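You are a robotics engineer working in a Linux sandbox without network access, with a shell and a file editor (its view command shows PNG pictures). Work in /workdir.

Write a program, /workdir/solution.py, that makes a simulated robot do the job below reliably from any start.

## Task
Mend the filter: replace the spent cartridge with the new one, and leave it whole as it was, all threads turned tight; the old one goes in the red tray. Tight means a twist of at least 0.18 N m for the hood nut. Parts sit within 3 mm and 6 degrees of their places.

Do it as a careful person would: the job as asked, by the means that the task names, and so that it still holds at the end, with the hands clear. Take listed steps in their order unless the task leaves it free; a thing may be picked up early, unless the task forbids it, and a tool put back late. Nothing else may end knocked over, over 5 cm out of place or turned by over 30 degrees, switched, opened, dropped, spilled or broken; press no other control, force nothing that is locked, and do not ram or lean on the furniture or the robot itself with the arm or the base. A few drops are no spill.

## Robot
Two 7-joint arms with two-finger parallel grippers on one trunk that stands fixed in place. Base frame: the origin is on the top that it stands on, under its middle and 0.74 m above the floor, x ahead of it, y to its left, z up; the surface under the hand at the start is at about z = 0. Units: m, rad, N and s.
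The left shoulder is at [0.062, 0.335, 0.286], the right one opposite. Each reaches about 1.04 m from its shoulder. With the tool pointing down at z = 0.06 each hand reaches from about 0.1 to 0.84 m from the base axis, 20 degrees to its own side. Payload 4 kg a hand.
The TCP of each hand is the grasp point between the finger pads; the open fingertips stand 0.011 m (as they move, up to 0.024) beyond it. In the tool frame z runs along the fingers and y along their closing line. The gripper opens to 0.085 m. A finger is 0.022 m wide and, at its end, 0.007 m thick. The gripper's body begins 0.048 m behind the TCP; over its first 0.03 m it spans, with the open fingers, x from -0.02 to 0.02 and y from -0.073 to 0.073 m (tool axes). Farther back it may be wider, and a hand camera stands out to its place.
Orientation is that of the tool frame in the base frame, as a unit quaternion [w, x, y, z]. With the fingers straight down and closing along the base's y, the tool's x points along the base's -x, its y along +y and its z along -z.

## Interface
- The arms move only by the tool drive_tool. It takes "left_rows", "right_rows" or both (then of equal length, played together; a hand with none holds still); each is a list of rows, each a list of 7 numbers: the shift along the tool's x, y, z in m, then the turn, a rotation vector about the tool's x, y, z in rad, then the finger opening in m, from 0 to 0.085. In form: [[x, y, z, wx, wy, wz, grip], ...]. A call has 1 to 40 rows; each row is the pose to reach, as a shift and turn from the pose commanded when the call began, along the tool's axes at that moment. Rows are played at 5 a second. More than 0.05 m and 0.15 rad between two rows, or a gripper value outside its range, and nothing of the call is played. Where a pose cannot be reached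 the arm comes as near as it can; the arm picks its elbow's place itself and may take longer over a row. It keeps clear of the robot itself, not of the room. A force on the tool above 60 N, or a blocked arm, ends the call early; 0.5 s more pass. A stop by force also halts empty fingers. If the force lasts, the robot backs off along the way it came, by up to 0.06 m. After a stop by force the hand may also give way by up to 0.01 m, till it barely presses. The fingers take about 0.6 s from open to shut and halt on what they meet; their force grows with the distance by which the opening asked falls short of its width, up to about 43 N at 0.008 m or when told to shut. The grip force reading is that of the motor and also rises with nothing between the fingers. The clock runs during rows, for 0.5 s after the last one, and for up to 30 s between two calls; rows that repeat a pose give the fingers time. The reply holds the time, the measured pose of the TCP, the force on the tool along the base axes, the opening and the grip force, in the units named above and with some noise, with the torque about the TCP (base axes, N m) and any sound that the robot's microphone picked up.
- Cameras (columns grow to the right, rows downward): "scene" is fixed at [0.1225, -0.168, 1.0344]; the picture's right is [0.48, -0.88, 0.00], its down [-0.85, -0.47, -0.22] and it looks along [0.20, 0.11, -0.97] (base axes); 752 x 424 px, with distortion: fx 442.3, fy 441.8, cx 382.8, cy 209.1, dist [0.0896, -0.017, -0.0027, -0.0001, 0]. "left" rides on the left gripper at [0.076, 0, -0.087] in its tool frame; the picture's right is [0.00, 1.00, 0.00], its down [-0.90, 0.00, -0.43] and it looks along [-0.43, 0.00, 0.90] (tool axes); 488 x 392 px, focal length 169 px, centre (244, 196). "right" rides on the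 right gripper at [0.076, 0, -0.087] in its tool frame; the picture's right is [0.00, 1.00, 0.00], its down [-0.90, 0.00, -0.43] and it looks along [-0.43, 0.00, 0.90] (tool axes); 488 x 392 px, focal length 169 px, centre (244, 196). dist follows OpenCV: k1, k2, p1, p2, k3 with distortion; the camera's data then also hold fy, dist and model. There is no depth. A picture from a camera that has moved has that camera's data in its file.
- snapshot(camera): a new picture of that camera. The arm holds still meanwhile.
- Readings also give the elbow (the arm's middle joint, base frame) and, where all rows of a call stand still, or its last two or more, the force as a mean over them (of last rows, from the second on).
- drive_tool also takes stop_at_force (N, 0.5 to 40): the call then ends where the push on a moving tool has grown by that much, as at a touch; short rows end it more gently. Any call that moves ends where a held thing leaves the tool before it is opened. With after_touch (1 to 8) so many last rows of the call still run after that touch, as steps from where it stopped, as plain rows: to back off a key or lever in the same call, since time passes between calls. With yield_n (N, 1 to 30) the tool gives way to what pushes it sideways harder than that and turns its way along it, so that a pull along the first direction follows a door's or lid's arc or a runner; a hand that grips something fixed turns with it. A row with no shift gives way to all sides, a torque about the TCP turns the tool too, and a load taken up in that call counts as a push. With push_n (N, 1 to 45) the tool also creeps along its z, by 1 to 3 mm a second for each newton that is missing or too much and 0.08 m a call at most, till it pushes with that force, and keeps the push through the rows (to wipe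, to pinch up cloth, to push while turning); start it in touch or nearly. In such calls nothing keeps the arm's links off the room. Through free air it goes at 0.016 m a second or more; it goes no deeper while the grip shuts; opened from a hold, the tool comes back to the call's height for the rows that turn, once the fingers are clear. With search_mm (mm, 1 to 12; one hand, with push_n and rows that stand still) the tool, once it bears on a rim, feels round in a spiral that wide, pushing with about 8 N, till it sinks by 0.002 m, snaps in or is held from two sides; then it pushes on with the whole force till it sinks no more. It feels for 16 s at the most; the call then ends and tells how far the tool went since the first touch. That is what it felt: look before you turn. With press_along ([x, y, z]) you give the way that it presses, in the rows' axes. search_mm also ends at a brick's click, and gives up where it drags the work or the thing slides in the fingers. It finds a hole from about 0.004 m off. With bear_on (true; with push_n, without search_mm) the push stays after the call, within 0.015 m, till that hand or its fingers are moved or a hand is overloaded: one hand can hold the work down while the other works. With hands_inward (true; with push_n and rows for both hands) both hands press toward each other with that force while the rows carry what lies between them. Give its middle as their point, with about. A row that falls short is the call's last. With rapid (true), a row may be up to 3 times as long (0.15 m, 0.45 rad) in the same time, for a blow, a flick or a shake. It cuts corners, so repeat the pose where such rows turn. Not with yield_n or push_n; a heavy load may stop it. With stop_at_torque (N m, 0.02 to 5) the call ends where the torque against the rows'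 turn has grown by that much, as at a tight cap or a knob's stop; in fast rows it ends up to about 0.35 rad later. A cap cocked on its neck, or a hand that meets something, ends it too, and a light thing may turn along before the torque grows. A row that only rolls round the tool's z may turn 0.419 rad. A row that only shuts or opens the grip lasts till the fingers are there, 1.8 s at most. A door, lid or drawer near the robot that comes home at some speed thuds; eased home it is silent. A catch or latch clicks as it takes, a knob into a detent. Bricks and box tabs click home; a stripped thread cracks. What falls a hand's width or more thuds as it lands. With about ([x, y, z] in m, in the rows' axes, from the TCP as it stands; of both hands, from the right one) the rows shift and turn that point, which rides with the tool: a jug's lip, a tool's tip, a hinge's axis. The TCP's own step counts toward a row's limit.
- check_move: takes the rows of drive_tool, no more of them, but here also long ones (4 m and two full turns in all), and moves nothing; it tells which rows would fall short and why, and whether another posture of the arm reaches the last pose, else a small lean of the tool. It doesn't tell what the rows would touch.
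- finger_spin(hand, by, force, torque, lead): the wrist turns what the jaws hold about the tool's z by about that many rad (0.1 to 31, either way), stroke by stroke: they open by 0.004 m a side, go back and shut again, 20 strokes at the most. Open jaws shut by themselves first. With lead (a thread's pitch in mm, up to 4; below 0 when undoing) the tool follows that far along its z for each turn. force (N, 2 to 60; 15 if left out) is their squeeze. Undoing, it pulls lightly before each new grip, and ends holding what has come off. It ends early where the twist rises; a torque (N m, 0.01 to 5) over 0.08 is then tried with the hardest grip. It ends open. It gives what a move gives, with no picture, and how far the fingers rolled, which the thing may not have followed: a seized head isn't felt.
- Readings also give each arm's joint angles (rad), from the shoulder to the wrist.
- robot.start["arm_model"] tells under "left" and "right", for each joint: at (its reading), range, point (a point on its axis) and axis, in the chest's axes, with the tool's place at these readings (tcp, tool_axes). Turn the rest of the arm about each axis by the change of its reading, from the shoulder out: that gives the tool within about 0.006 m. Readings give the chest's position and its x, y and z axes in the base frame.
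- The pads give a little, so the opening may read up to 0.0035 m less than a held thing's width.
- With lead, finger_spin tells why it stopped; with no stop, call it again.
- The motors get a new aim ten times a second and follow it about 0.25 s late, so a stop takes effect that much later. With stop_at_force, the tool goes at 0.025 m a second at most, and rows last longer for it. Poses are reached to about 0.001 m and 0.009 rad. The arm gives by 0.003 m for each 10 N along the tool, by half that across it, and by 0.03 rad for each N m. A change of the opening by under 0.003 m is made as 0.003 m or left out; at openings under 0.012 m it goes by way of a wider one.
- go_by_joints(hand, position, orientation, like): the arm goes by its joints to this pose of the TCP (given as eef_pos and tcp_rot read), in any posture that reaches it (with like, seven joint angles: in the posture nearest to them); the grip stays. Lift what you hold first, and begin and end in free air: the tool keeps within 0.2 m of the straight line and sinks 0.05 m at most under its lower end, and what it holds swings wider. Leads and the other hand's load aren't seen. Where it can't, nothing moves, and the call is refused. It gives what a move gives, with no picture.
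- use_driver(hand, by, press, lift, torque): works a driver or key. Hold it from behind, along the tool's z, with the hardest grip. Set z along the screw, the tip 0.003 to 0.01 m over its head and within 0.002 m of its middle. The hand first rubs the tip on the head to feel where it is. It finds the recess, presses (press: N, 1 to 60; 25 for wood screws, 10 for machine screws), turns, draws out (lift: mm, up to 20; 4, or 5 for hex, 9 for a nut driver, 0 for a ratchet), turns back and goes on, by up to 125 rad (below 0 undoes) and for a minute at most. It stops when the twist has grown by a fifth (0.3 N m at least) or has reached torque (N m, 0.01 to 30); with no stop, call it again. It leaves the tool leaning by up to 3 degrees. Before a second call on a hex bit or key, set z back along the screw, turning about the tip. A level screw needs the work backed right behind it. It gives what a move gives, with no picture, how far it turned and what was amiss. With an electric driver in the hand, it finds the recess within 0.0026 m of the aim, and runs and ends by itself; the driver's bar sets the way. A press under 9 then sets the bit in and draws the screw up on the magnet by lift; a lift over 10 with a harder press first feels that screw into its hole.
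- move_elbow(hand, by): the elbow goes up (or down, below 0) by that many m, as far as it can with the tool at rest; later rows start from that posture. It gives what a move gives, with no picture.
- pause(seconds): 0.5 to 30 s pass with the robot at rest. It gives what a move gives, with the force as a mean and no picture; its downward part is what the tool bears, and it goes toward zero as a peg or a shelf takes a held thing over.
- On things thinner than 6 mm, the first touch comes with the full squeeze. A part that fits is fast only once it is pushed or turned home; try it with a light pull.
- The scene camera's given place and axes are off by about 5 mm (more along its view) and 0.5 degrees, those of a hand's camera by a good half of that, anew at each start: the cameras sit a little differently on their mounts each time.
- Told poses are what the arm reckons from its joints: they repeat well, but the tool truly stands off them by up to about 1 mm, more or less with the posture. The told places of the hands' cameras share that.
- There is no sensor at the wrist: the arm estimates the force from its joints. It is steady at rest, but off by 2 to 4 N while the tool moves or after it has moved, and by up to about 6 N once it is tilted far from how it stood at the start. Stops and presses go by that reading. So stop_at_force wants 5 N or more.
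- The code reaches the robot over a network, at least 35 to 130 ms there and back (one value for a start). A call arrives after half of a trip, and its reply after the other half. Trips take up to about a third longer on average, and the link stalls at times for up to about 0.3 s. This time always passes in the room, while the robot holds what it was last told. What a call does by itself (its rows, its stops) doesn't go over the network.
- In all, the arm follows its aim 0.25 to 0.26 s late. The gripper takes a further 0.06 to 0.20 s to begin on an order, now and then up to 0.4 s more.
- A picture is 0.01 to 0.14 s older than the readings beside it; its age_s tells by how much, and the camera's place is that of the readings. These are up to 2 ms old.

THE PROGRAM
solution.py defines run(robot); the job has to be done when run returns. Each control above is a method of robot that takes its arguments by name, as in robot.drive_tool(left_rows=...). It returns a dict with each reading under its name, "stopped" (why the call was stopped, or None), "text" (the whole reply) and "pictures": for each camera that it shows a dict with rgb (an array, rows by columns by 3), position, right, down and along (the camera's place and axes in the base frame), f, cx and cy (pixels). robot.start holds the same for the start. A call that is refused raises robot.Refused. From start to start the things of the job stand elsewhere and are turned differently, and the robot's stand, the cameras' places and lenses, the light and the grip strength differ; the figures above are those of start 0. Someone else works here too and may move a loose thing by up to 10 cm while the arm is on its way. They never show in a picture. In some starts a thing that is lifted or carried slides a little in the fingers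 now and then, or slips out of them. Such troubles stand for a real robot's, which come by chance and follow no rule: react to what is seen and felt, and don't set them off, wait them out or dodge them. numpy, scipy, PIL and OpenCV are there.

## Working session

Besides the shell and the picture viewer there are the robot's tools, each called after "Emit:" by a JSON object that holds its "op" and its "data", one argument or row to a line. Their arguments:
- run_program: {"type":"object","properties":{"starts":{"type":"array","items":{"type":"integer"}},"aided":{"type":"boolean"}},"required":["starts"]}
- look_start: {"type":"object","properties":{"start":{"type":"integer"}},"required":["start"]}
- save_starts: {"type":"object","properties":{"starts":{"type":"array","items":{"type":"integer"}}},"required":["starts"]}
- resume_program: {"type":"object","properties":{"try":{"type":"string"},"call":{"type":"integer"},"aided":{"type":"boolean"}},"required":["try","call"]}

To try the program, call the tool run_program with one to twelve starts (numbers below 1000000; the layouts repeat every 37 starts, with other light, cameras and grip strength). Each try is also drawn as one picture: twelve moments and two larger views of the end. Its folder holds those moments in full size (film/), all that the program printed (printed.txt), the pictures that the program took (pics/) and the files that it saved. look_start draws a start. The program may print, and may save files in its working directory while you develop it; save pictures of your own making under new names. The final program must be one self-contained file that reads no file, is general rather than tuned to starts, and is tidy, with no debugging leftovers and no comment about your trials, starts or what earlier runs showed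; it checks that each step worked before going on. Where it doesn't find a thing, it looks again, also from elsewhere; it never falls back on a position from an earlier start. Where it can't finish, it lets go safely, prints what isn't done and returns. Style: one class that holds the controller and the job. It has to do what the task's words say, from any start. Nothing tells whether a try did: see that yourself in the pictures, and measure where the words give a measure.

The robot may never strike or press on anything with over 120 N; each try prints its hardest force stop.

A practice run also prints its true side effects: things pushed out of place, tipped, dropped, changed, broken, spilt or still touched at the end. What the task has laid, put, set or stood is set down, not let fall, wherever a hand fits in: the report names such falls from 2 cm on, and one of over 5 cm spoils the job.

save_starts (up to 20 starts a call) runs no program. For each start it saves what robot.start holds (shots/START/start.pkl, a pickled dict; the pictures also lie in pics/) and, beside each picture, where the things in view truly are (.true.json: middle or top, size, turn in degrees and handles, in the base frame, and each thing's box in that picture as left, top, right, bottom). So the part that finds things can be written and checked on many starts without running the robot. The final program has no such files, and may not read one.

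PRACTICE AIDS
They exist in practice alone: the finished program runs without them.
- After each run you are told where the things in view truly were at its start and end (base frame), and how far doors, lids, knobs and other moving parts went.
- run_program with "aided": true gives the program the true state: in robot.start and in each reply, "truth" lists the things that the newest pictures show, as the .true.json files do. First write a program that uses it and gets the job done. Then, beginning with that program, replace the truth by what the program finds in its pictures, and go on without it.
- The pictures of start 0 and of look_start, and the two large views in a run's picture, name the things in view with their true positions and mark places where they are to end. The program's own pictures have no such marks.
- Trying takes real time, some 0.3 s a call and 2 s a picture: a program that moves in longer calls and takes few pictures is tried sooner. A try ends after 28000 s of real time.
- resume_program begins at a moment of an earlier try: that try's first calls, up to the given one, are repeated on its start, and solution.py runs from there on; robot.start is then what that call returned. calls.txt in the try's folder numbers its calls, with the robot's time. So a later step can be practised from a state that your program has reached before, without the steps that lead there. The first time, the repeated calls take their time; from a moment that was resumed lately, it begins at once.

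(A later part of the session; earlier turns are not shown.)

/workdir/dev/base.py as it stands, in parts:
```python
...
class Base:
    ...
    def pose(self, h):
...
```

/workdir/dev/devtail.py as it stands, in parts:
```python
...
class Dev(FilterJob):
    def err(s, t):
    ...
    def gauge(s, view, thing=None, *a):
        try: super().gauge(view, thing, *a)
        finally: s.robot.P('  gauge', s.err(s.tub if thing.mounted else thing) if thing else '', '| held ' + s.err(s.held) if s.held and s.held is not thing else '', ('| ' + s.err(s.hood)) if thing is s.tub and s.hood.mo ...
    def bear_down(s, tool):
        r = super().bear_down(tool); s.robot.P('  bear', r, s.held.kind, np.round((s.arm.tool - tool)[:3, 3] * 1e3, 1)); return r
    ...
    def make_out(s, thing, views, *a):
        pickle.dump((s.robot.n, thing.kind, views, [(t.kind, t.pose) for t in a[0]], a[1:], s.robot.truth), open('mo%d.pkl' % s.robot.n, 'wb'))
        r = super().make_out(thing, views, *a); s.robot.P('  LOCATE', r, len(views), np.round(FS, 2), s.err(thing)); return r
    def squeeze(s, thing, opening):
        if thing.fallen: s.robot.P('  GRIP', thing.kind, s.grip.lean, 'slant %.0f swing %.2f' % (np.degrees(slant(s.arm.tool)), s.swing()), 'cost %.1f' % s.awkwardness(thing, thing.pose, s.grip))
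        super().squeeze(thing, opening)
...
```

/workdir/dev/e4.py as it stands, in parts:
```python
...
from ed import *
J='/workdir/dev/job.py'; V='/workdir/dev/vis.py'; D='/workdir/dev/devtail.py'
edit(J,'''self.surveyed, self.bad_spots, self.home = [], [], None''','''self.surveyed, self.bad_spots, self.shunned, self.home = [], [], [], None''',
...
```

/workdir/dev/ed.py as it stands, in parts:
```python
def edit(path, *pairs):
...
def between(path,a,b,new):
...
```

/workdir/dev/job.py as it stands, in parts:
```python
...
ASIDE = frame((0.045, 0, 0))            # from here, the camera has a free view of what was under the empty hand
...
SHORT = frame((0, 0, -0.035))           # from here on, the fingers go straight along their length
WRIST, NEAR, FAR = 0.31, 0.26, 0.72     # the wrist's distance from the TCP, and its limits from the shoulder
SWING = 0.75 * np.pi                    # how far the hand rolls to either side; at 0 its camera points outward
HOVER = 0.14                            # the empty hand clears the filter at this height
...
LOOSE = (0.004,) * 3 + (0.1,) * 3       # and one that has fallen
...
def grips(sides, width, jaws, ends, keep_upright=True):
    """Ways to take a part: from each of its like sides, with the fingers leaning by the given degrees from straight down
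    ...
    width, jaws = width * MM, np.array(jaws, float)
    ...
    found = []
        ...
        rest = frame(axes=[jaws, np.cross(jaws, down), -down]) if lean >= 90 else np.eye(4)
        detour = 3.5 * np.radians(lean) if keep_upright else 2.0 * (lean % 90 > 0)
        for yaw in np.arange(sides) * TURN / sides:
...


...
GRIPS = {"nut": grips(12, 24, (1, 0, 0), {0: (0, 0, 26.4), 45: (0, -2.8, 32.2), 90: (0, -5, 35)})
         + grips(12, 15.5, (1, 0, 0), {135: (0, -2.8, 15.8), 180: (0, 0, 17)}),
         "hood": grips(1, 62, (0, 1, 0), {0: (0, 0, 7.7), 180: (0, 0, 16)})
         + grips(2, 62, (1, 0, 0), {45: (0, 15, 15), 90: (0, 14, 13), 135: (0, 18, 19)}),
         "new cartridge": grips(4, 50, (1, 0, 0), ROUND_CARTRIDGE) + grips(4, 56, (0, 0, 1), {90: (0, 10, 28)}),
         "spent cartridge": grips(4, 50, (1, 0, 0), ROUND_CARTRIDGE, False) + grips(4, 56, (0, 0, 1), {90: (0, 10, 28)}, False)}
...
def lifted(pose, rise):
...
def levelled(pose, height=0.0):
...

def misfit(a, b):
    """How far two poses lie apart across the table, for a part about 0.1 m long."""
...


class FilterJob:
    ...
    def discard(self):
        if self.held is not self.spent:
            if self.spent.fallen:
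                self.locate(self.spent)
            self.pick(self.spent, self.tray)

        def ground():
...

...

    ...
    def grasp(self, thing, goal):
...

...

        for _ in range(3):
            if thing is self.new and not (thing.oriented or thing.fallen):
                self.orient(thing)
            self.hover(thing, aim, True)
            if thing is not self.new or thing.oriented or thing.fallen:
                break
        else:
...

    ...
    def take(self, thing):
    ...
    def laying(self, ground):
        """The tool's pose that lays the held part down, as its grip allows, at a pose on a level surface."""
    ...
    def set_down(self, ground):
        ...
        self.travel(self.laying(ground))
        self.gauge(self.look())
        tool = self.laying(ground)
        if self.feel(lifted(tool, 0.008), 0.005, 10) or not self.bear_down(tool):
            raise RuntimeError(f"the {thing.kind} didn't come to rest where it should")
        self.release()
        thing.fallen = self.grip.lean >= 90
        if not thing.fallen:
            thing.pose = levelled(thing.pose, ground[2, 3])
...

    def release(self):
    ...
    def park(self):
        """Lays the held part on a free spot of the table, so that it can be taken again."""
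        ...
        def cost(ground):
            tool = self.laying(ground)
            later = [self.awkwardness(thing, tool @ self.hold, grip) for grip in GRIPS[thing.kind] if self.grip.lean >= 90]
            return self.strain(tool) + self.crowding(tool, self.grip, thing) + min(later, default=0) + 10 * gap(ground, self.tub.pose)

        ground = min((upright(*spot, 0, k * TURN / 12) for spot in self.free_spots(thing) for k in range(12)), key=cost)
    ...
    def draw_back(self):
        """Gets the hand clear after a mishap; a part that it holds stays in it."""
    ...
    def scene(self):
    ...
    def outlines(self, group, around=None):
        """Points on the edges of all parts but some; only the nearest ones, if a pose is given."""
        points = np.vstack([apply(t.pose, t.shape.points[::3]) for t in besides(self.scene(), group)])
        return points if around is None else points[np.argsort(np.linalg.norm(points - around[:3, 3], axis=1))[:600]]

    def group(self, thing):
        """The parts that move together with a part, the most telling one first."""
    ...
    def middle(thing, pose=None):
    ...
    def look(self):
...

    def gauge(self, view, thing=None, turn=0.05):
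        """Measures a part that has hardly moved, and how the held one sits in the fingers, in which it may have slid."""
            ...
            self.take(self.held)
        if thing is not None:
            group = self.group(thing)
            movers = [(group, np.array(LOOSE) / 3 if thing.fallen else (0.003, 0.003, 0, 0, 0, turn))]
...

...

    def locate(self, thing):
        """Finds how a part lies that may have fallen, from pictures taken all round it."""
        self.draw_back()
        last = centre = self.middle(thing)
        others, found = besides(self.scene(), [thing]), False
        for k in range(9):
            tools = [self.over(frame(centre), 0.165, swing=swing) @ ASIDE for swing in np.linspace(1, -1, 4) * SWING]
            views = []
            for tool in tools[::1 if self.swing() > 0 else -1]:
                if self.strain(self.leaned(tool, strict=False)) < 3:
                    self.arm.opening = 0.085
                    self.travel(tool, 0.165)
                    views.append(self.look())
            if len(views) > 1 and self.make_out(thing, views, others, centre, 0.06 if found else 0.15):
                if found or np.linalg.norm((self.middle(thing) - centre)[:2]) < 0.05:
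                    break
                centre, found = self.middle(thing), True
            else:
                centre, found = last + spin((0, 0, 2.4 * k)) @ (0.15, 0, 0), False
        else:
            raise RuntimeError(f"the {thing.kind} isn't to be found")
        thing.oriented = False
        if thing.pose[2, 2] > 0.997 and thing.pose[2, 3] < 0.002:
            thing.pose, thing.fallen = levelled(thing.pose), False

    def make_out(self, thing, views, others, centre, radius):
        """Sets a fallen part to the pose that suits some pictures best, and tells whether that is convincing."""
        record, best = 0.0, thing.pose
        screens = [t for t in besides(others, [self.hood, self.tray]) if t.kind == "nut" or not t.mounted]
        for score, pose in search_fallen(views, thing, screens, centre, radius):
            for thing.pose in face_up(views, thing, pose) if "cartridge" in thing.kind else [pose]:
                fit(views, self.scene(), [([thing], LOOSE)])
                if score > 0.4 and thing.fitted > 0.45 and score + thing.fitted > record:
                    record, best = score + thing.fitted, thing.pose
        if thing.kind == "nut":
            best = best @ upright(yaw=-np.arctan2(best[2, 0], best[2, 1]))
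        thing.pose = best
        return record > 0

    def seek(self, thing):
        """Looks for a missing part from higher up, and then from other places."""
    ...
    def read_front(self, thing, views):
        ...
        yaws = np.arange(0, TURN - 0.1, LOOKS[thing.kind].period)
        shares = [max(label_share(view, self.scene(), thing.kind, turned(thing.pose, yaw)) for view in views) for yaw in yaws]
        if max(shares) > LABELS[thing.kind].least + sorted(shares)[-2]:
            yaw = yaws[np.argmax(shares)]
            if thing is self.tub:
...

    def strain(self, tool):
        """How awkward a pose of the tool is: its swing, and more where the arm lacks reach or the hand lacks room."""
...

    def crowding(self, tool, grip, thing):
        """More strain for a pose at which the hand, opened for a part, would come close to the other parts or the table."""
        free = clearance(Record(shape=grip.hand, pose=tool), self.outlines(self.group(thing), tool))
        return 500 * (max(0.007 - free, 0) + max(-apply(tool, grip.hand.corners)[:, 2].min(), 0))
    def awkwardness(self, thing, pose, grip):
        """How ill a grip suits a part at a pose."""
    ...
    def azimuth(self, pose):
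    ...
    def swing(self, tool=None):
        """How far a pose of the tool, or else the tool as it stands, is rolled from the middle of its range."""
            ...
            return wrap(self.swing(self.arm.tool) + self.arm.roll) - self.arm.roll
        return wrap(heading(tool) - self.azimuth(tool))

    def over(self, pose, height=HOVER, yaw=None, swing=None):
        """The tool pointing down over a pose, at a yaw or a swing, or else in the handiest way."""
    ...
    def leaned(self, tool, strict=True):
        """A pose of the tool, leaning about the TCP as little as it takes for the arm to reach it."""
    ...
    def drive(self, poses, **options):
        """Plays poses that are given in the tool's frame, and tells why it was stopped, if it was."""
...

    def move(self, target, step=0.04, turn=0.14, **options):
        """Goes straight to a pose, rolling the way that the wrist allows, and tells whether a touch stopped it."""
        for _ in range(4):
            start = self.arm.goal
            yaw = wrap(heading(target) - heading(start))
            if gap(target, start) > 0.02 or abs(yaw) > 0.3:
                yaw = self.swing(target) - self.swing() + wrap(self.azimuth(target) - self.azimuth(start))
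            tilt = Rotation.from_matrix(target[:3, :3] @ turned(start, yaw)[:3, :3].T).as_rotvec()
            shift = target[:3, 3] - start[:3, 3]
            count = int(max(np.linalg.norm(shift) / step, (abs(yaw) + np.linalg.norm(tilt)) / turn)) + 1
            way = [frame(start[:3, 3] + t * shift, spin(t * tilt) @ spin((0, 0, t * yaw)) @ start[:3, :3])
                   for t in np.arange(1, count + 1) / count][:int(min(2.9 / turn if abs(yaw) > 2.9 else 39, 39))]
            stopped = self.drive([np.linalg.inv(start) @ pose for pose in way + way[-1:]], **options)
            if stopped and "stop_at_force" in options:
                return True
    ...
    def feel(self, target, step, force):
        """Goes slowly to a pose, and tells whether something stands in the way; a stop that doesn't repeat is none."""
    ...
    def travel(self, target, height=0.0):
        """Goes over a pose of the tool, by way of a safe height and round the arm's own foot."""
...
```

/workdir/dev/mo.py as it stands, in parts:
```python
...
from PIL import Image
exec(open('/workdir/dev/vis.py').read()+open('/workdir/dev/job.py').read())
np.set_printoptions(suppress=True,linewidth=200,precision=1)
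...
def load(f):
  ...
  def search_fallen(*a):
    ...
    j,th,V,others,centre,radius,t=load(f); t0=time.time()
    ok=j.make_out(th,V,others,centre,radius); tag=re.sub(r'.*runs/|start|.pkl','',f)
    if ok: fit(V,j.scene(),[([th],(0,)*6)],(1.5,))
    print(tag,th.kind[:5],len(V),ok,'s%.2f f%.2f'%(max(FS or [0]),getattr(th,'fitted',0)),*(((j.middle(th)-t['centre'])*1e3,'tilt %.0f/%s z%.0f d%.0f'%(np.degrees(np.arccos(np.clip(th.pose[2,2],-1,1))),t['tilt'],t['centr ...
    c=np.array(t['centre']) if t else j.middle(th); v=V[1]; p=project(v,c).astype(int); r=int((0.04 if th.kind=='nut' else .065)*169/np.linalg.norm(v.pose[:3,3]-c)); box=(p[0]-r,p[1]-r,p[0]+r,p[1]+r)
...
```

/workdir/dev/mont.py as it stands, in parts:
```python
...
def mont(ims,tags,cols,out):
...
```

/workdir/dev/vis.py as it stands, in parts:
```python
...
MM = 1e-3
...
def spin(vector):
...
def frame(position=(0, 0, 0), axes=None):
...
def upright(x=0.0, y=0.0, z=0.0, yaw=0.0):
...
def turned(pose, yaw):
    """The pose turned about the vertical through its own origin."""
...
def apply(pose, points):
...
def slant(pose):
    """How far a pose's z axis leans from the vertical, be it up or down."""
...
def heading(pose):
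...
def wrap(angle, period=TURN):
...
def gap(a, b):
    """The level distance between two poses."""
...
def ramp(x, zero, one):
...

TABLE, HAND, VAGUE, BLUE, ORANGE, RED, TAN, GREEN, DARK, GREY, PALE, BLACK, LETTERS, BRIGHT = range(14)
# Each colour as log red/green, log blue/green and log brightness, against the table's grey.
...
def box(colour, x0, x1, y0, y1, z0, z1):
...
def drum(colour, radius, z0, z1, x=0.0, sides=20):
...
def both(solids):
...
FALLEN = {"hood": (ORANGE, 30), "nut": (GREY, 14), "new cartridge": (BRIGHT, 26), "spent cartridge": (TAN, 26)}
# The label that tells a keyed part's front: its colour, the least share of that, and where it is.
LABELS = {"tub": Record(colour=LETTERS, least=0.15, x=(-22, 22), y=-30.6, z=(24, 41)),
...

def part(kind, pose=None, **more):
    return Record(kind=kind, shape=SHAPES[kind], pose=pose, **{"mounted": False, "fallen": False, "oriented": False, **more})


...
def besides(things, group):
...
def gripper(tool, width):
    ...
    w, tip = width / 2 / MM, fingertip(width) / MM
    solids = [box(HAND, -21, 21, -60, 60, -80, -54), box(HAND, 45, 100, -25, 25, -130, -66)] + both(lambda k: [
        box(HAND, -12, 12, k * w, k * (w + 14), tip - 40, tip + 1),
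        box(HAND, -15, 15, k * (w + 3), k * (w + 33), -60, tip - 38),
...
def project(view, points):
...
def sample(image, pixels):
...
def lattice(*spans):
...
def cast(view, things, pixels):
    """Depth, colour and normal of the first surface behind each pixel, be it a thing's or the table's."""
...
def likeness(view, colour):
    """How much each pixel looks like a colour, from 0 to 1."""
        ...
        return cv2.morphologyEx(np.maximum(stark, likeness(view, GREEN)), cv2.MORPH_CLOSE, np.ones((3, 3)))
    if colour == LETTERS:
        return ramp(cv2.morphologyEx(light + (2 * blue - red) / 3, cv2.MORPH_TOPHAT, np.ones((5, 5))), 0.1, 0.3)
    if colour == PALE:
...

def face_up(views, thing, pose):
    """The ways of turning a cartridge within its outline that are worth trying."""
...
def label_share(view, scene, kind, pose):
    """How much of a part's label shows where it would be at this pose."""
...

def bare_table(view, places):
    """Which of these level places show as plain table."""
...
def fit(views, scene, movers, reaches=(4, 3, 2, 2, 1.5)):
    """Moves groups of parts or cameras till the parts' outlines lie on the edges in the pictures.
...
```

View /workdir/dev/a.png

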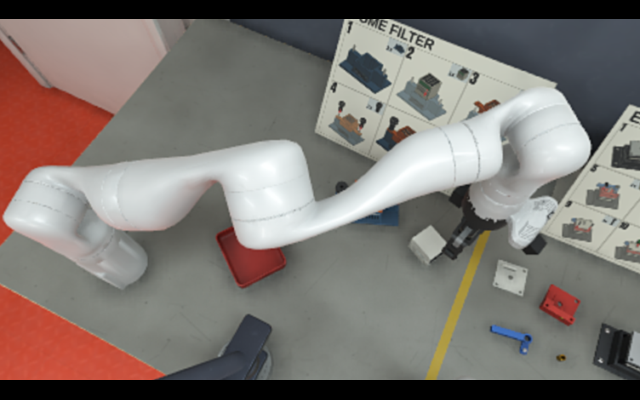

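```bash
cd /workdir; cat > dev/t22.py <<'E'
import sys; sys.path.insert(0,'/workdir/dev')
from mo import *
import os
np.set_printoptions(precision=2)
out={}
if os.path.exists('/workdir/dev/sf.pkl'): out=pickle.load(open('/workdir/dev/sf.pkl','rb'))
for f in sorted(glob.glob('/workdir/runs/02*/mo*.pkl')):
    if f in out: continue
    j,th,V,others,centre,radius,t=load(f)
    if th.kind!='new cartridge' or t is None or np.linalg.norm((t['centre']-centre)[:2])>radius: continue
    screens = [t for t in besides(others, [j.hood, j.tray]) if t.kind == "nut" or not t.mounted]
    out[f]=search_fallen(V,th,screens,centre,radius)
    s,p=max(out[f],key=lambda r:r[0]); print(f[14:],len(V),'%.2f'%s,((j.middle(th,p)-t['centre'])*1e3).round(0),t['tilt'],t['yaw'],'d%.0f'%(1e3*np.linalg.norm((t['centre']-centre)[:2])),flush=True)
pickle.dump(out,open('/workdir/dev/sf.pkl','wb'))
E
timeout 560 python dev/t22.py
```

```text
020_start30/mo203.pkl 4 0.91 [ 1. -0.  4.] 0 -109.0 d7
020_start30/mo218.pkl 4 0.95 [-3. -1.  1.] 0 -109.0 d145
020_start30/mo226.pkl 4 0.92 [-0. -1.  3.] 0 -109.0 d2
020_start30/mo234.pkl 4 0.86 [ 2. -1.  4.] 0 -109.0 d146
020_start30/mo242.pkl 4 0.73 [-3.  1.  0.] 0 -109.0 d150
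020_start30/mo253.pkl 4 0.87 [0. 5. 7.] 0 -109.0 d143
020_start30/mo271.pkl 4 0.92 [ 1. -1.  5.] 0 -109.0 d2
020_start30/mo278.pkl 3 0.86 [ 3. -5.  7.] 0 -109.0 d148
020_start30/mo294.pkl 4 0.89 [1. 1. 3.] 0 -109.0 d2
020_start30/mo302.pkl 4 0.86 [ 2. -2.  5.] 0 -109.0 d149
020_start30/mo338.pkl 4 0.91 [ 0. -1.  3.] 0 -109.0 d2
020_start30/mo345.pkl 3 0.86 [ 1. -3.  5.] 0 -109.0 d148
020_start30/mo361.pkl 4 0.91 [ 0. -0.  3.] 0 -109.0 d2
020_start30/mo369.pkl 4 0.86 [ 2. -1.  5.] 0 -109.0 d149
020_start30/mo405.pkl 4 0.91 [ 0. -1.  3.] 0 -109.0 d2
020_start30/mo412.pkl 3 0.87 [ 3. -1.  5.] 0 -109.0 d148
020_start30/mo428.pkl 4 0.90 [2. 0. 6.] 0 -109.0 d2
020_start30/mo436.pkl 4 0.85 [ 4. -1.  5.] 0 -109.0 d149
021_start14/mo270.pkl 3 0.93 [2. 1. 3.] 0 -111.0 d10
021_start20/mo440.pkl 3 0.92 [-1. -1.  2.] 0 43.0 d5
021_start24/mo117.pkl 4 0.94 [3. 3. 3.] 90 90.0 d62
021_start24/mo141.pkl 4 0.93 [ 4. -1.  0.] 90 90.0 d95
021_start24/mo149.pkl 4 0.93 [ 3. -1. -0.] 90 90.0 d3
021_start24/mo175.pkl 4 0.96 [ 2. -2. -1.] 90 30.0 d2
021_start24/mo30.pkl 3 0.84 [-2. -1.  3.] 82 18.0 d41
021_start24/mo383.pkl 4 0.71 [5. 0. 8.] 0 30.0 d4
021_start24/mo399.pkl 4 0.68 [ 8. -1.  2.] 0 30.0 d146
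021_start24/mo407.pkl 4 0.71 [6. 2. 4.] 0 30.0 d6
021_start24/mo421.pkl 4 0.72 [5. 0. 4.] 0 30.0 d4
021_start24/mo56.pkl 4 0.96 [5. 0. 2.] 90 135.0 d2
021_start24/mo96.pkl 4 0.50 [-13.  -9.   5.] 0 28.0 d9
021_start35/mo437.pkl 3 0.93 [1. 0. 1.] 90 -113.0 d46
021_start4/mo106.pkl 4 0.69 [-5. -2.  3.] 171 137.0 d11
021_start4/mo135.pkl 3 0.63 [-0. -2.  2.] 172 138.0 d4
021_start4/mo147.pkl 3 0.64 [ 1. -3.  3.] 172 138.0 d3
021_start4/mo185.pkl 2 0.83 [3. 5. 6.] 180 30.0 d2
021_start4/mo303.pkl 4 0.98 [ 1.  0. -0.] 90 -128.0 d74
021_start4/mo313.pkl 4 0.97 [1. 1. 0.] 90 -128.0 d1
021_start4/mo328.pkl 4 0.97 [2. 0. 0.] 90 -128.0 d98
021_start4/mo33.pkl 4 0.85 [ 1.  1. -1.] 90 -163.0 d71
021_start4/mo338.pkl 4 0.97 [2. 0. 0.] 90 -128.0 d1
021_start4/mo353.pkl 4 0.97 [1. 1. 0.] 90 -128.0 d98
021_start4/mo363.pkl 4 0.97 [1. 0. 0.] 90 -128.0 d1
021_start4/mo41.pkl 4 0.90 [3. 2. 2.] 90 -163.0 d1
021_start4/mo77.pkl 4 0.95 [-0.  4.  2.] 0 -148.0 d5
021_start4/mo98.pkl 3 0.48 [-3. -4. 11.] 171 137.0 d77
```

```bash
cd /workdir; cat > dev/t23.py <<'E'
import sys; sys.path.insert(0,'/workdir/dev')
from mo import *
out=pickle.load(open('/workdir/dev/sf.pkl','rb'))
names=['020_start30/mo203','020_start30/mo242','021_start24/mo117','021_start24/mo141','021_start24/mo175','021_start24/mo30','021_start24/mo383','021_start24/mo56','021_start35/mo437','021_start4/mo106','021_start4/mo135','021_start4/mo185','021_start4/mo303','021_start4/mo313','021_start4/mo33','021_start4/mo41']
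ims=[];tags=[]
for nme in names:
    f='/workdir/runs/'+nme+'.pkl'; j,th,V,others,centre,radius,t=load(f)
    s,p=max(out[f],key=lambda r:r[0]); mid=p@frame((0,0,.028)); row=[]
    for axes in [np.eye(3),spin((np.pi,0,0))]+[spin((0,0,k*np.pi/2))@spin((np.pi/2,0,0)) for k in range(4)]:
        P=mid@frame(axes=axes); g=np.linspace(-.03,.03,40); pts=apply(P,np.dstack([lattice(g,g),np.full((40,40),.026)]))
        acc=np.zeros((40,40,3)); W=np.zeros((40,40,1))+1e-6
        for v in V:
            way=v.pose[:3,3]-pts[20,20]; c=way@P[:3,2]/np.linalg.norm(way)
            if c<.15: continue
            px=project(v,pts); d=cast(v,others+v.screens,px.reshape(-1,2)).depth.reshape(40,40)>(pts-v.pose[:3,3])@v.pose[:3,2]-.005
            acc+=sample(v.rgb,px)*(c*c*d)[...,None]; W+=(c*c*d)[...,None]
        row.append(acc/W)
    ims.append(Image.fromarray(np.hstack(row).astype(np.uint8)).resize((480,80))); tags.append(nme[9:])
mont(ims,tags,3,'/workdir/dev/a.png')
E
python dev/t23.py
```

```text
(no output)
```

View /workdir/dev/a.png

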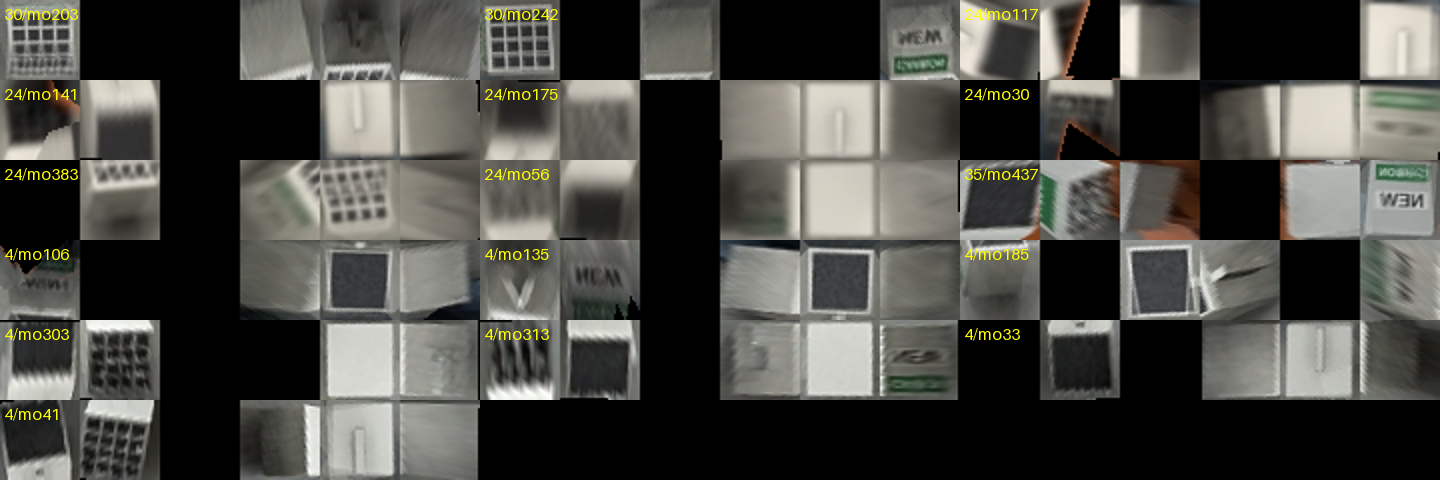

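```bash
cd /workdir; cp dev/vis.py dev/vis_v3.py; cp dev/job.py dev/job_v3.py; cat dev/ed.py; cat > dev/e5.py <<'E'
import sys; sys.path.insert(0,'/workdir/dev')
from ed import *
V='/workdir/dev/vis.py'; J='/workdir/dev/job.py'
edit(V,'LETTERS, BRIGHT = range(14)','LETTERS, BRIGHT, PANEL, ROUGH = range(16)')
between(V,"# The label that tells a keyed","\n\ndef part(",'''# Marks that tell a part's sides apart: their colour, the way they face, and their spans in x, y and z.
LABELS = {"tub": (LETTERS, (0, -1, 0), (-22, 22), (-30.6, -30.6), (24, 41)),
          "new cartridge": (GREEN, (0, -1, 0), (-20, 20), (-25.1, -25.1), (41, 53))}
ENDS = [(PANEL, (0, 0, -1), (-15, 15), (-15, 15), (0, 0)), (ROUGH, (0, 0, 1), (-15, 15), (-15, 15), (56, 56))]
''')
edit(V,'''    solids = [box(HAND, -21, 21, -60, 60, -80, -54), box(HAND, 45, 100, -25, 25, -130, -66)] + both(lambda k: [
''','''    body = [box(HAND, -21, 21, -60, 60, -80, -54), drum(HAND, 44, -250, -72, sides=8), box(HAND, 45, 100, -25, 25, -130, -66)]
    solids = body + both(lambda k: [
''','''    if colour == LETTERS:
''','''    if colour in (PANEL, ROUGH):
        rough = ramp(cv2.morphologyEx(light, cv2.MORPH_GRADIENT, np.ones((3, 3))), 0.12, 0.3)
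        return ramp(saturation, 0.3, 0.2) * (rough / 2 if colour == ROUGH else (1 - rough) * ramp(light, -0.35, -0.7))
    if colour == LETTERS:
''')
between(V,"def face_up(","def bare_table(",'''def mark_shares(view, scene, mark, poses):
    """How much of a mark on a part shows where it would be, for each of some poses of the part."""
    colour, facing, *spans = mark
    image, shares = likeness(view, colour).astype(np.float32), []
    spots = lattice(*[np.linspace(low, high, int((high - low) / 2.5) + 1) for low, high in spans]).reshape(-1, 3) * MM
    for pose in poses:
        points = apply(pose, spots)
        pixels, way = project(view, points), view.pose[:3, 3] - points.mean(0)
        if way @ pose[:3, :3] @ facing < 0.15 * np.linalg.norm(way):
            shares.append(0.0)
        else:
            shows = cast(view, scene + view.screens, pixels).depth > (points - view.pose[:3, 3]) @ view.pose[:3, 2] - 0.02
            shares.append((sample(image, pixels).ravel() * shows).mean())
    return np.array(shares)


def face_up(views, others, thing, pose):
    """The ways of turning a cartridge within its outline that are worth trying."""
    middle = frame((0, 0, 0.028))
    poses = [pose @ middle @ frame(axes=axes) @ np.linalg.inv(middle) for axes in Rotation.create_group("O").as_matrix()]
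    if thing.kind == "spent cartridge":
        return sorted(poses, key=lambda pose: -round(pose[2, 2], 6))[:12:4]
    return [poses[sum(mark_shares(view, others, mark, poses) for view in views for mark in ENDS + [LABELS[thing.kind]]).argmax()]]


''')
edit(J,'''        shares = [max(label_share(view, self.scene(), thing.kind, turned(thing.pose, yaw)) for view in views) for yaw in yaws]
        if max(shares) > LABELS[thing.kind].least + sorted(shares)[-2]:
''','''        poses = [turned(thing.pose, yaw) for yaw in yaws]
        shares = np.max([mark_shares(view, self.scene(), LABELS[thing.kind], poses) for view in views], 0)
        if max(shares) > sorted(shares)[-2] + 0.15:
''','face_up(views, thing, pose)','face_up(views, others, thing, pose)')
E
python dev/e5.py; cat > dev/t24.py <<'E'
import sys; sys.path.insert(0,'/workdir/dev')
from mo import *
np.set_printoptions(precision=2)
out=pickle.load(open('/workdir/dev/sf.pkl','rb'))
for f in out:
    if 'start30' in f and not f.endswith(('203.pkl','218.pkl','242.pkl','278.pkl')): continue
    j,th,V,others,centre,radius,t=load(f); row=[]
    for s,p in out[f]:
        th.pose=face_up(V,others,th,p)[0]; m=[sum(mark_shares(v,others,mk,[th.pose])[0] for v in V) for mk in ENDS+[LABELS[th.kind]]]
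        fit(V,j.scene(),[([th],LOOSE)]); row.append((s+th.fitted,s,th.fitted,th.pose,m))
    _,s,ft,p,m=max(row,key=lambda r:r[0])
    print(f[18:-4],len(V),'s%.2f f%.2f'%(s,ft),np.array(m),((apply(p,(0,.002,.028))-t['centre'])*1e3).round(0),'%.0f/%s %.0f/%.0f'%(np.degrees(np.arccos(p[2,2])),t['tilt'],np.degrees(heading(p)),t['yaw']),'agree',sum(r[3][:3,2]@p[:3,2]>.9 for r in row),flush=True)
E
python dev/t24.py
```

```text
def edit(path, *pairs):
    s=open(path).read()
    for a,b in zip(pairs[::2],pairs[1::2]):
        assert s.count(a)==1,(s.count(a),a)
        s=s.replace(a,b)
    open(path,'w').write(s)
def between(path,a,b,new):
    s=open(path).read(); assert s.count(a)==1,(s.count(a),a); i=s.index(a); j=s.index(b,i+1)
    open(path,'w').write(s[:i]+new+s[j:])
start30/mo203 4 s0.91 f0.85 [0.  1.9 0. ] [-2.  2.  0.] 0/0 -19/-109 agree 3
start30/mo218 4 s0.95 f0.85 [0.   1.84 2.04] [-0. -0.  0.] 0/0 -109/-109 agree 3
start30/mo242 4 s0.73 f0.88 [0.   1.4  1.02] [-1. -0.  0.] 0/0 -109/-109 agree 3
start30/mo278 3 s0.86 f0.90 [0.   1.23 0.  ] [-2.  1.  1.] 0/0 -19/-109 agree 3
start14/mo270 3 s0.93 f0.87 [0.   0.95 0.  ] [1. 0. 0.] 0/0 -111/-111 agree 3
start20/mo440 3 s0.92 f0.92 [0.   1.47 0.63] [-1.  0.  0.] 0/0 44/43 agree 3
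start24/mo117 4 s0.94 f0.66 [0.52 0.03 0.  ] [ 3. -3. -1.] 87/90 164/90 agree 1
start24/mo141 4 s0.93 f0.56 [0.44 0.81 0.  ] [ 2. -1.  0.] 87/90 90/90 agree 3
start24/mo149 4 s0.93 f0.58 [0.68 0.3  0.  ] [ 3. -3. -2.] 87/90 177/90 agree 3
start24/mo175 4 s0.96 f0.54 [0.12 0.82 0.  ] [ 1. -2.  0.] 92/90 -150/30 agree 3
start24/mo30 3 s0.81 f0.77 [0.   0.73 0.  ] [ 2. -5.  2.] 98/82 18/18 agree 1
start24/mo383 4 s0.71 f0.83 [0.   1.49 0.18] [ 2. -0.  2.] 0/0 30/30 agree 1
start24/mo399 4 s0.68 f0.71 [0.   1.48 0.  ] [ 4. -3.  1.] 1/0 -150/30 agree 3
start24/mo407 4 s0.71 f0.83 [0.   1.45 0.69] [ 2. -0.  1.] 0/0 30/30 agree 3
start24/mo421 4 s0.72 f0.85 [0.   1.47 0.4 ] [ 2. -0.  1.] 0/0 30/30 agree 3
start24/mo56 4 s0.96 f0.51 [0.27 0.37 0.71] [ 2. -1.  0.] 87/90 123/135 agree 3
start24/mo96 4 s0.50 f0.56 [0.   1.88 0.47] [-11.  -8.   2.] 5/0 28/28 agree 2
start35/mo437 3 s0.93 f0.79 [0.87 0.43 2.23] [-0. -1.  1.] 90/90 -114/-113 agree 3
start4/mo106 4 s0.69 f0.94 [3.39 0.   0.16] [-1.  1. -1.] 170/171 137/137 agree 3
start4/mo135 3 s0.63 f0.97 [2.41 0.   0.5 ] [ 0. -1. -0.] 172/172 138/138 agree 3
start4/mo147 3 s0.64 f0.96 [2.44 0.   0.32] [ 0. -1. -0.] 172/172 138/138 agree 3
start4/mo185 2 s0.83 f0.94 [1.23 0.   0.33] [ 0.  0. -0.] 179/180 30/30 agree 3
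start4/mo303 4 s0.98 f0.71 [0.41 0.96 0.  ] [1. 0. 3.] 89/90 153/-128 agree 3
start4/mo313 4 s0.97 f0.80 [0.65 0.5  0.78] [-0.  1.  1.] 89/90 56/-128 agree 3
start4/mo328 4 s0.97 f0.66 [0.   1.   0.82] [-2.  0.  2.] 91/90 -143/-128 agree 3
start4/mo33 4 s0.85 f0.75 [1.14 0.   0.  ] [-3.  1. -1.] 89/90 107/-163 agree 3
start4/mo338 4 s0.97 f0.78 [0.62 0.5  0.9 ] [-0.  1.  1.] 89/90 57/-128 agree 3
start4/mo353 4 s0.97 f0.68 [0.   1.   0.88] [-1.  0.  2.] 91/90 -157/-128 agree 3
start4/mo363 4 s0.97 f0.77 [0.71 0.5  0.9 ] [-0.  1.  0.] 89/90 57/-128 agree 3
start4/mo41 4 s0.90 f0.76 [0.78 0.5  0.  ] [-3.  1. -1.] 88/90 107/-163 agree 3
start4/mo77 4 s0.95 f0.87 [0.   1.94 1.39] [-0.  1.  0.] 0/0 -148/-148 agree 3
start4/mo98 3 s0.46 f0.40 [1.71 0.   0.  ] [-10.  -5.  13.] 141/171 -145/137 agree 3
```

```bash
cd /workdir; cat > dev/e6.py <<'E'
import sys; sys.path.insert(0,'/workdir/dev')
from ed import *
V='/workdir/dev/vis.py'; J='/workdir/dev/job.py'
edit(J,'''WRIST, NEAR, FAR = 0.31, 0.26, 0.72     # the wrist's distance from the TCP, and its limits from the shoulder
''','''UPPER_ARM, FOREARM, WRIST = 0.42, 0.314, 0.31  # the lengths from shoulder to elbow, on to the wrist, and on to the TCP
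NEAR, FAR = 0.26, 0.72                  # the wrist's least and greatest distance from the shoulder
''','detour = 3.5 * np.radians(lean)','detour = 6.0 * np.radians(lean)',
'''def misfit(a, b):''','''def tilt(tool):
    """The turn about a level axis that takes the tool from pointing straight down to the way it points."""
    x, y, z = tool[:3, 2]
    return np.array([y, -x, 0]) * np.arccos(np.clip(-z, -1, 1)) / max(np.hypot(x, y), 1e-9)


def plumbed(tool):
    return frame(tool[:3, 3], spin(-tilt(tool)) @ tool[:3, :3])


def misfit(a, b):''',
'''        if self.held is not self.spent:
            if self.spent.fallen:
''','''        for _ in range(3):
            if self.held is self.spent and self.grip.lean % 90 == 0:
                break
            self.park()
            if self.spent.fallen:
''',
'''        self.gauge(self.look())
        tool = self.laying(ground)
        if self.feel(lifted(tool, 0.008), 0.005, 10) or not self.bear_down(tool):
            raise RuntimeError(f"the {thing.kind} didn't come to rest where it should")
        self.release()
        thing.fallen = self.grip.lean >= 90
''','''        doubtful = not self.gauge_hold(self.look())
        tool = self.laying(ground)
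        touched = self.feel(lifted(tool, 0.008), 0.005, 10) or self.feel(lifted(tool, -0.025), 0.002, 7)
        rise = self.arm.tool[2, 3] - tool[2, 3]
        if not touched or rise > 0.02:
            raise RuntimeError(f"the {thing.kind} didn't come to rest where it should")
        self.release()
        thing.fallen = self.grip.lean >= 90 or doubtful or abs(rise) > 0.005
''',
'''            later = [self.awkwardness(thing, tool @ self.hold, grip) for grip in GRIPS[thing.kind] if self.grip.lean >= 90]
            return self.strain(tool) + self.crowding(tool, self.grip, thing) + min(later, default=0) + 10 * gap(ground, self.tub.pose)
''','''            total = self.strain(tool) + self.crowding(tool, self.grip, thing) + 10 * gap(ground, self.tub.pose)
            if self.grip.lean >= 90 and thing is not self.spent:
                onward = [grip for grip in GRIPS[thing.kind] if grip.lean == self.grip.lean // 90 * 90 - 45]
                total += min(self.awkwardness(thing, tool @ self.hold, grip) for grip in onward)
            return total
''',
'''        return points if around is None else points[np.argsort(np.linalg.norm(points - around[:3, 3], axis=1))[:600]]
''','''        distances = np.zeros(len(points)) if around is None else np.linalg.norm(points - around, axis=1)
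        return points[distances < max(distances.min() + MM, 0.13)]
''','only the nearest ones, if a pose is given','only the near ones, if a point is given',
'self.outlines(self.group(thing), tool))','self.outlines(self.group(thing), apply(tool, (0, 0, -0.06))))',
)
between(J,'    def gauge(self, view','        if thing is not None:\n            group','''    def gauge_hold(self, view):
        """Measures how the held part sits in the fingers, in which it may have slid, and tells whether that is clear."""
        results = []
        for pose in [lifted(self.held.pose, -drop) for drop in (0, 0.003, 0.006, 0.009)]:
            self.held.pose, jaws = pose, Record(shape=None, pose=self.arm.tool)
            fit([view], self.scene(), [([jaws, self.held], (0.001, 0.0005, 0.001, 0.005, 0.02, 0.005))])
            results.append((self.held.fitted - 0.02 * len(results), self.held.pose))
        self.held.fitted, self.held.pose = max(results, key=lambda r: r[0])
        self.take(self.held)
        return self.held.fitted > 0.3

    def gauge(self, view, thing=None, turn=0.05):
        """Measures the held part, and another one that has hardly moved."""
        if self.held is not None and not self.gauge_hold(view) and self.held is not self.spent:
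            self.held.fallen = True
            raise RuntimeError(f"the {self.held.kind} isn't clearly seen in the fingers")
''')
between(J,'    def locate(self','    def seek(self','''    def locate(self, thing):
        """Finds how a part lies that may have fallen, from pictures taken all round it."""
        self.draw_back()
        known = thing.pose
        centre, found = self.middle(thing), False
        for k in range(12):
            tools = [self.over(frame(centre), 0.165, swing=swing) @ ASIDE for swing in np.linspace(1, -1, 4) * SWING]
            views = []
            for tool in tools[::1 if self.swing() > 0 else -1]:
                if self.strain(self.leaned(tool, strict=False)) < 3:
                    self.arm.opening = 0.085
                    self.travel(tool, 0.165)
                    views.append(self.look())
            merit = self.make_out(thing, views, centre, 0.06 if found else 0.2) if len(views) > 1 else 0
            if merit > 1.0 and found or merit > 1.2 and gap(frame(self.middle(thing)), frame(centre)) < 0.05:
                break
            found = merit > 1.0
            centre = self.middle(thing) if found else self.middle(thing, known) + spin((0, 0, 2.4 * k)) @ (0.15, 0, 0)
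        else:
            thing.pose = known
            raise RuntimeError(f"the {thing.kind} isn't to be found")
        thing.oriented = False
        if thing.pose[2, 2] > 0.997 and thing.pose[2, 3] < 0.002:
            thing.pose, thing.fallen = levelled(thing.pose), False

    def make_out(self, thing, views, centre, radius):
        """Sets a fallen part to the pose that suits some pictures best, and tells how well that is, from 0 to 2."""
        record, best, others = 0.0, thing.pose, besides(self.scene(), [thing])
        screens = [t for t in besides(others, [self.hood, self.tray]) if t.kind == "nut" or not t.mounted]
        for score, pose in search_fallen(views, thing, screens, centre, radius):
            for thing.pose in face_up(views, others, thing, pose) if "cartridge" in thing.kind else [pose]:
                fit(views, self.scene(), [([thing], LOOSE)])
                if score > 0.4 and score + thing.fitted > record:
                    record, best = score + thing.fitted, thing.pose
        if thing.kind == "nut":
            best = best @ upright(yaw=-np.arctan2(best[2, 0], best[2, 1]))
        thing.pose = best
        return record

''')
between(J,'    def strain(self','    def crowding(','''    def posture(self, tool):
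        """How the arm stands at a pose of the tool, with its elbow up: its reach, and the wrist's bend and swing."""
        way = apply(tool, (0, 0, -WRIST)) - self.arm.shoulder
        reach, side = np.linalg.norm(way), np.array([-way[1], way[0], 0]) / np.linalg.norm(way[:2])
        dip = np.arccos(np.clip((reach ** 2 + FOREARM ** 2 - UPPER_ARM ** 2) / (2 * reach * FOREARM), -1, 1))
        forearm = spin(dip * side) @ way / reach
        hinge = np.cross(forearm, tool[:3, 2])
        bend = np.arctan2(hinge @ side, forearm @ tool[:3, 2])
        hinge += side * max(0.2 - hinge @ side, 0)
        return reach, bend, np.arctan2(hinge @ tool[:3, 0], -hinge @ tool[:3, 1])

    def strain(self, tool):
        """How awkward a pose of the tool is: its swing, and more where the arm is at its limits or the hand lacks room."""
        points = apply(tool, [(0.105, 0, -0.08), (0, 0.075, -0.05), (0, -0.075, -0.05), (0, 0, -WRIST)])
        room = min(min(self.room(point), point[2]) - girth for point, girth in zip(points, (0.02, 0.02, 0.02, 0.07)))
        (reach, bend, swing), lean = self.posture(tool), slant(tool)
        return abs(swing) + 20 * max(abs(swing) + 0.5 * lean - 2.5, 0) + 150 * max(-room, 0) \\
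            + 100 * max(NEAR - reach, reach + 0.05 * max(lean - 0.3, 0) - FAR, 0) + 40 * max(0.5 * lean - bend, bend - 1.7, 0) \\
            + 5 * sum(misfit(tool, pose) < 0.024 for pose in self.shunned)

''')
edit(J,'''        return wrap(heading(tool) - self.azimuth(tool))
''','''        return self.posture(tool)[2]
''')
between(J,'    def move(self','            stopped = self.drive([np.linalg.inv(start)','''    def move(self, target, step=0.04, turn=0.14, **options):
        """Goes straight to a pose, rolling the way that the wrist allows, and tells whether a touch stopped it."""
        for _ in range(4):
            start, plumb = self.arm.goal, plumbed(self.arm.goal)
            shift, tip = target[:3, 3] - start[:3, 3], tilt(target) - tilt(start)
            yaw = wrap(heading(plumbed(target)) - heading(plumb))
            if gap(target, start) > 0.02 or abs(yaw) > 0.3:
                about = self.swing(target) - self.swing() + wrap(self.azimuth(target) - self.azimuth(start))
                yaw = about + wrap(yaw - about)
            angle = abs(yaw) + 1.5 * np.linalg.norm(tip)
            count = int(max(np.linalg.norm(shift) / step, angle / turn)) + 1
            way = [frame(start[:3, 3] + t * shift, spin(tilt(start) + t * tip) @ spin((0, 0, t * yaw)) @ plumb[:3, :3])
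                   for t in np.arange(1, count + 1)[:39] / count if t * angle < 2.9]
''')
edit('/workdir/dev/devtail.py',"""        pickle.dump((s.robot.n, thing.kind, views, [(t.kind, t.pose) for t in a[0]], a[1:], s.robot.truth)""","""        pickle.dump((s.robot.n, thing.kind, views, [(t.kind, t.pose) for t in besides(s.scene(), [thing])], a, s.robot.truth)""",
"s.robot.P('  LOCATE', r,","s.robot.P('  LOCATE', '%.2f' % r,",
"    def bear_down(s, tool):","""    def gauge_hold(s, view):
        r = super().gauge_hold(view); s.robot.P('  hold', s.err(s.held)); return r
    def set_down(s, ground):
        t = s.laying(ground)
        if s.held.fallen: s.robot.P('  LAY', np.round(ground[:2, 3], 3), 'slant %.0f' % np.degrees(slant(t)), np.round(s.posture(t), 2), 'strain %.1f crowd %.1f' % (s.strain(t), s.crowding(t, s.grip, s.held)))
        super().set_down(ground)
    def bear_down(s, tool):""",
"'slant %.0f swing %.2f' % (np.degrees(slant(s.arm.tool)), s.swing())","'slant %.0f' % np.degrees(slant(s.arm.tool)), np.round(s.posture(s.arm.tool), 2)",
"'| held ' + s.err(s.held) if s.held and s.held is not thing else '', ","")
edit('/workdir/dev/mo.py',"ok=j.make_out(th,V,others,centre,radius);","merit=j.make_out(th,V,centre,radius); ok=merit>0;","print(tag,th.kind[:5],len(V),ok,","print(tag,th.kind[:5],len(V),'%.2f'%merit,")
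E
python dev/e6.py; python dev/undef.py; grep -n "gauge(" dev/job.py
```

```text
undefined set()
undefined attr set()
unused {'run'} {'__init__', '__getattr__'}
long [351, 965, 1036]
219:        self.gauge(self.look(), self.tub, 0.003)
222:            self.gauge(self.look(), self.tub, 0.003)
286:            self.gauge(self.look(), self.tub)
386:        self.gauge(self.look(), thing)
396:            self.gauge(self.look(), thing)
570:    def gauge(self, view, thing=None, turn=0.05):
597:                self.gauge(view)
```

```bash
cd /workdir; cat dev/t21.py | head -40; sed -n 1,30p dev/bench.py; ls shots/3 shots/3/pics; cat shots/3/pics/*scene*.true.json | head -c 900
```

```text
import sys; sys.path.insert(0,'/workdir/dev')
from bench import *
from ov import shot,toolof
from PIL import Image,ImageDraw
ims=[];tags=[]
for run in sys.argv[1:]:
    T=trace(run,30); st=T[0][2]
    V=[make_view(st['pictures']['scene'])]+[make_view(st['pictures'][c],screens=[gripper(toolof(st,c),.085)]) for c in('left','right')]
    V+=[mk() for i,mk,*_ in views(run,0,30)][:4]
    xs=np.arange(-.2,.9,.005); ys=np.arange(-.6,.9,.005); places=lattice(xs,ys)
    free=np.any([bare_table(v,places) for v in V],0)
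    top=sample(V[0].rgb,project(V[0],np.dstack([places,np.zeros(places.shape[:2])])))
    im=np.clip(top,0,255); im[free]=im[free]*.6+np.array([0,100,0])
    im=Image.fromarray(im.astype(np.uint8).transpose(1,0,2)[::-1,::-1]).resize((600,440))
    d=ImageDraw.Draw(im)
    for p in ((.06,.33),(.06,-.33),(0,0)):
        u,v=(.9-p[1])*400,(.9-p[0])*400; d.ellipse([u-5,v-5,u+5,v+5],fill='blue')
    ims.append(im);tags.append(run)
mont(ims,tags,2,'dev/a.png')
"""collects (picture, width, mount, truth) from aided runs"""
import sys,re; sys.path.insert(0,'/workdir/dev')
from rp import *; from vis import *; import vis
from ov import posed
np.set_printoptions(suppress=True,linewidth=200,precision=2)
NM={'filter tub':'tub','fan hood':'hood','hood nut':'nut','new cartridge':'new cartridge','spent cartridge':'spent cartridge'}
def things(r):
    T=r['truth']; return T['things'] if isinstance(T,dict) else T
def views(run,a=0,b=10**9):
    m=[l for l in open(f'/workdir/runs/{run}/log.txt') if ' mount ' in l][0]
    v=[np.array(x.split(),float)*1e-3 for x in re.findall(r'\[([^\],]*)\]',m)[:3]]; M=frame(v[0],spin(v[1]))
    CAM=frame(v[2] if len(v)>2 else (.0763,0,-.0875),spin((-.3488,-.3488,1.5425))); h=m.split()[3]
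    w=.085
    for i,(n,kw,r) in enumerate(trace(run,b)):
        if n=='drive_tool' and isinstance(r,dict): w=r[h+'_width']
        if n=='snapshot' and kw['camera']==h and i>=a:
            p=r['pictures'][h]; tool=frame(p['position'],np.array([p['right'],p['down'],p['along']]).T)@np.linalg.inv(CAM)
            def mk(p=p,tool=tool,w=w): return make_view(p,M,[gripper(tool,w)])
            yield i,mk,tool,w,(things(r) if r.get('truth') else None)
def scene(T): return [part(NM[t['name']],posed(t),tilt=t.get('tilt')) for t in T if t['name'] in NM]
shots/3:
pics
start.pkl

shots/3/pics:
000_left.json
000_left.png
000_left.true.json
000_right.json
000_right.png
000_right.true.json
000_scene.json
000_scene.png
000_scene.true.json
{"time_s": 0.0, "things": [{"name": "filter tub", "centre": [0.3, 0.004, 0.033], "size": [0.142, 0.084, 0.066], "yaw": -116.0, "tilt": 0, "foot_top_z": [0.0, 0.066], "box": [372, 215, 457, 270]}, {"name": "new cartridge", "centre": [0.425, -0.162, 0.028], "size": [0.05, 0.054, 0.056], "yaw": 88.0, "tilt": 0, "foot_top_z": [0.0, 0.056], "box": [458, 124, 499, 168]}, {"name": "fan hood", "centre": [0.3, 0.004, 0.066], "size": [0.134, 0.062, 0.04], "yaw": -116.0, "tilt": 0, "foot_top_z": [0.046, 0.086], "box": [376, 212, 456, 255]}, {"name": "hood nut", "centre": [0.326, 0.056, 0.072], "size": [0.026, 0.026, 0.041], "yaw": -116.0, "tilt": 0, "foot_top_z": [0.052, 0.093], "box": [375, 216, 390, 235]}, {"name": "hood nut", "centre": [0.275, -0.048, 0.072], "size": [0.026, 0.026, 0.041], "yaw": -116.0, "tilt": 0, "foot_top_z": [0.052, 0.093], "box": [446, 225, 463, 243]}, {"name": "red tray", 
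```

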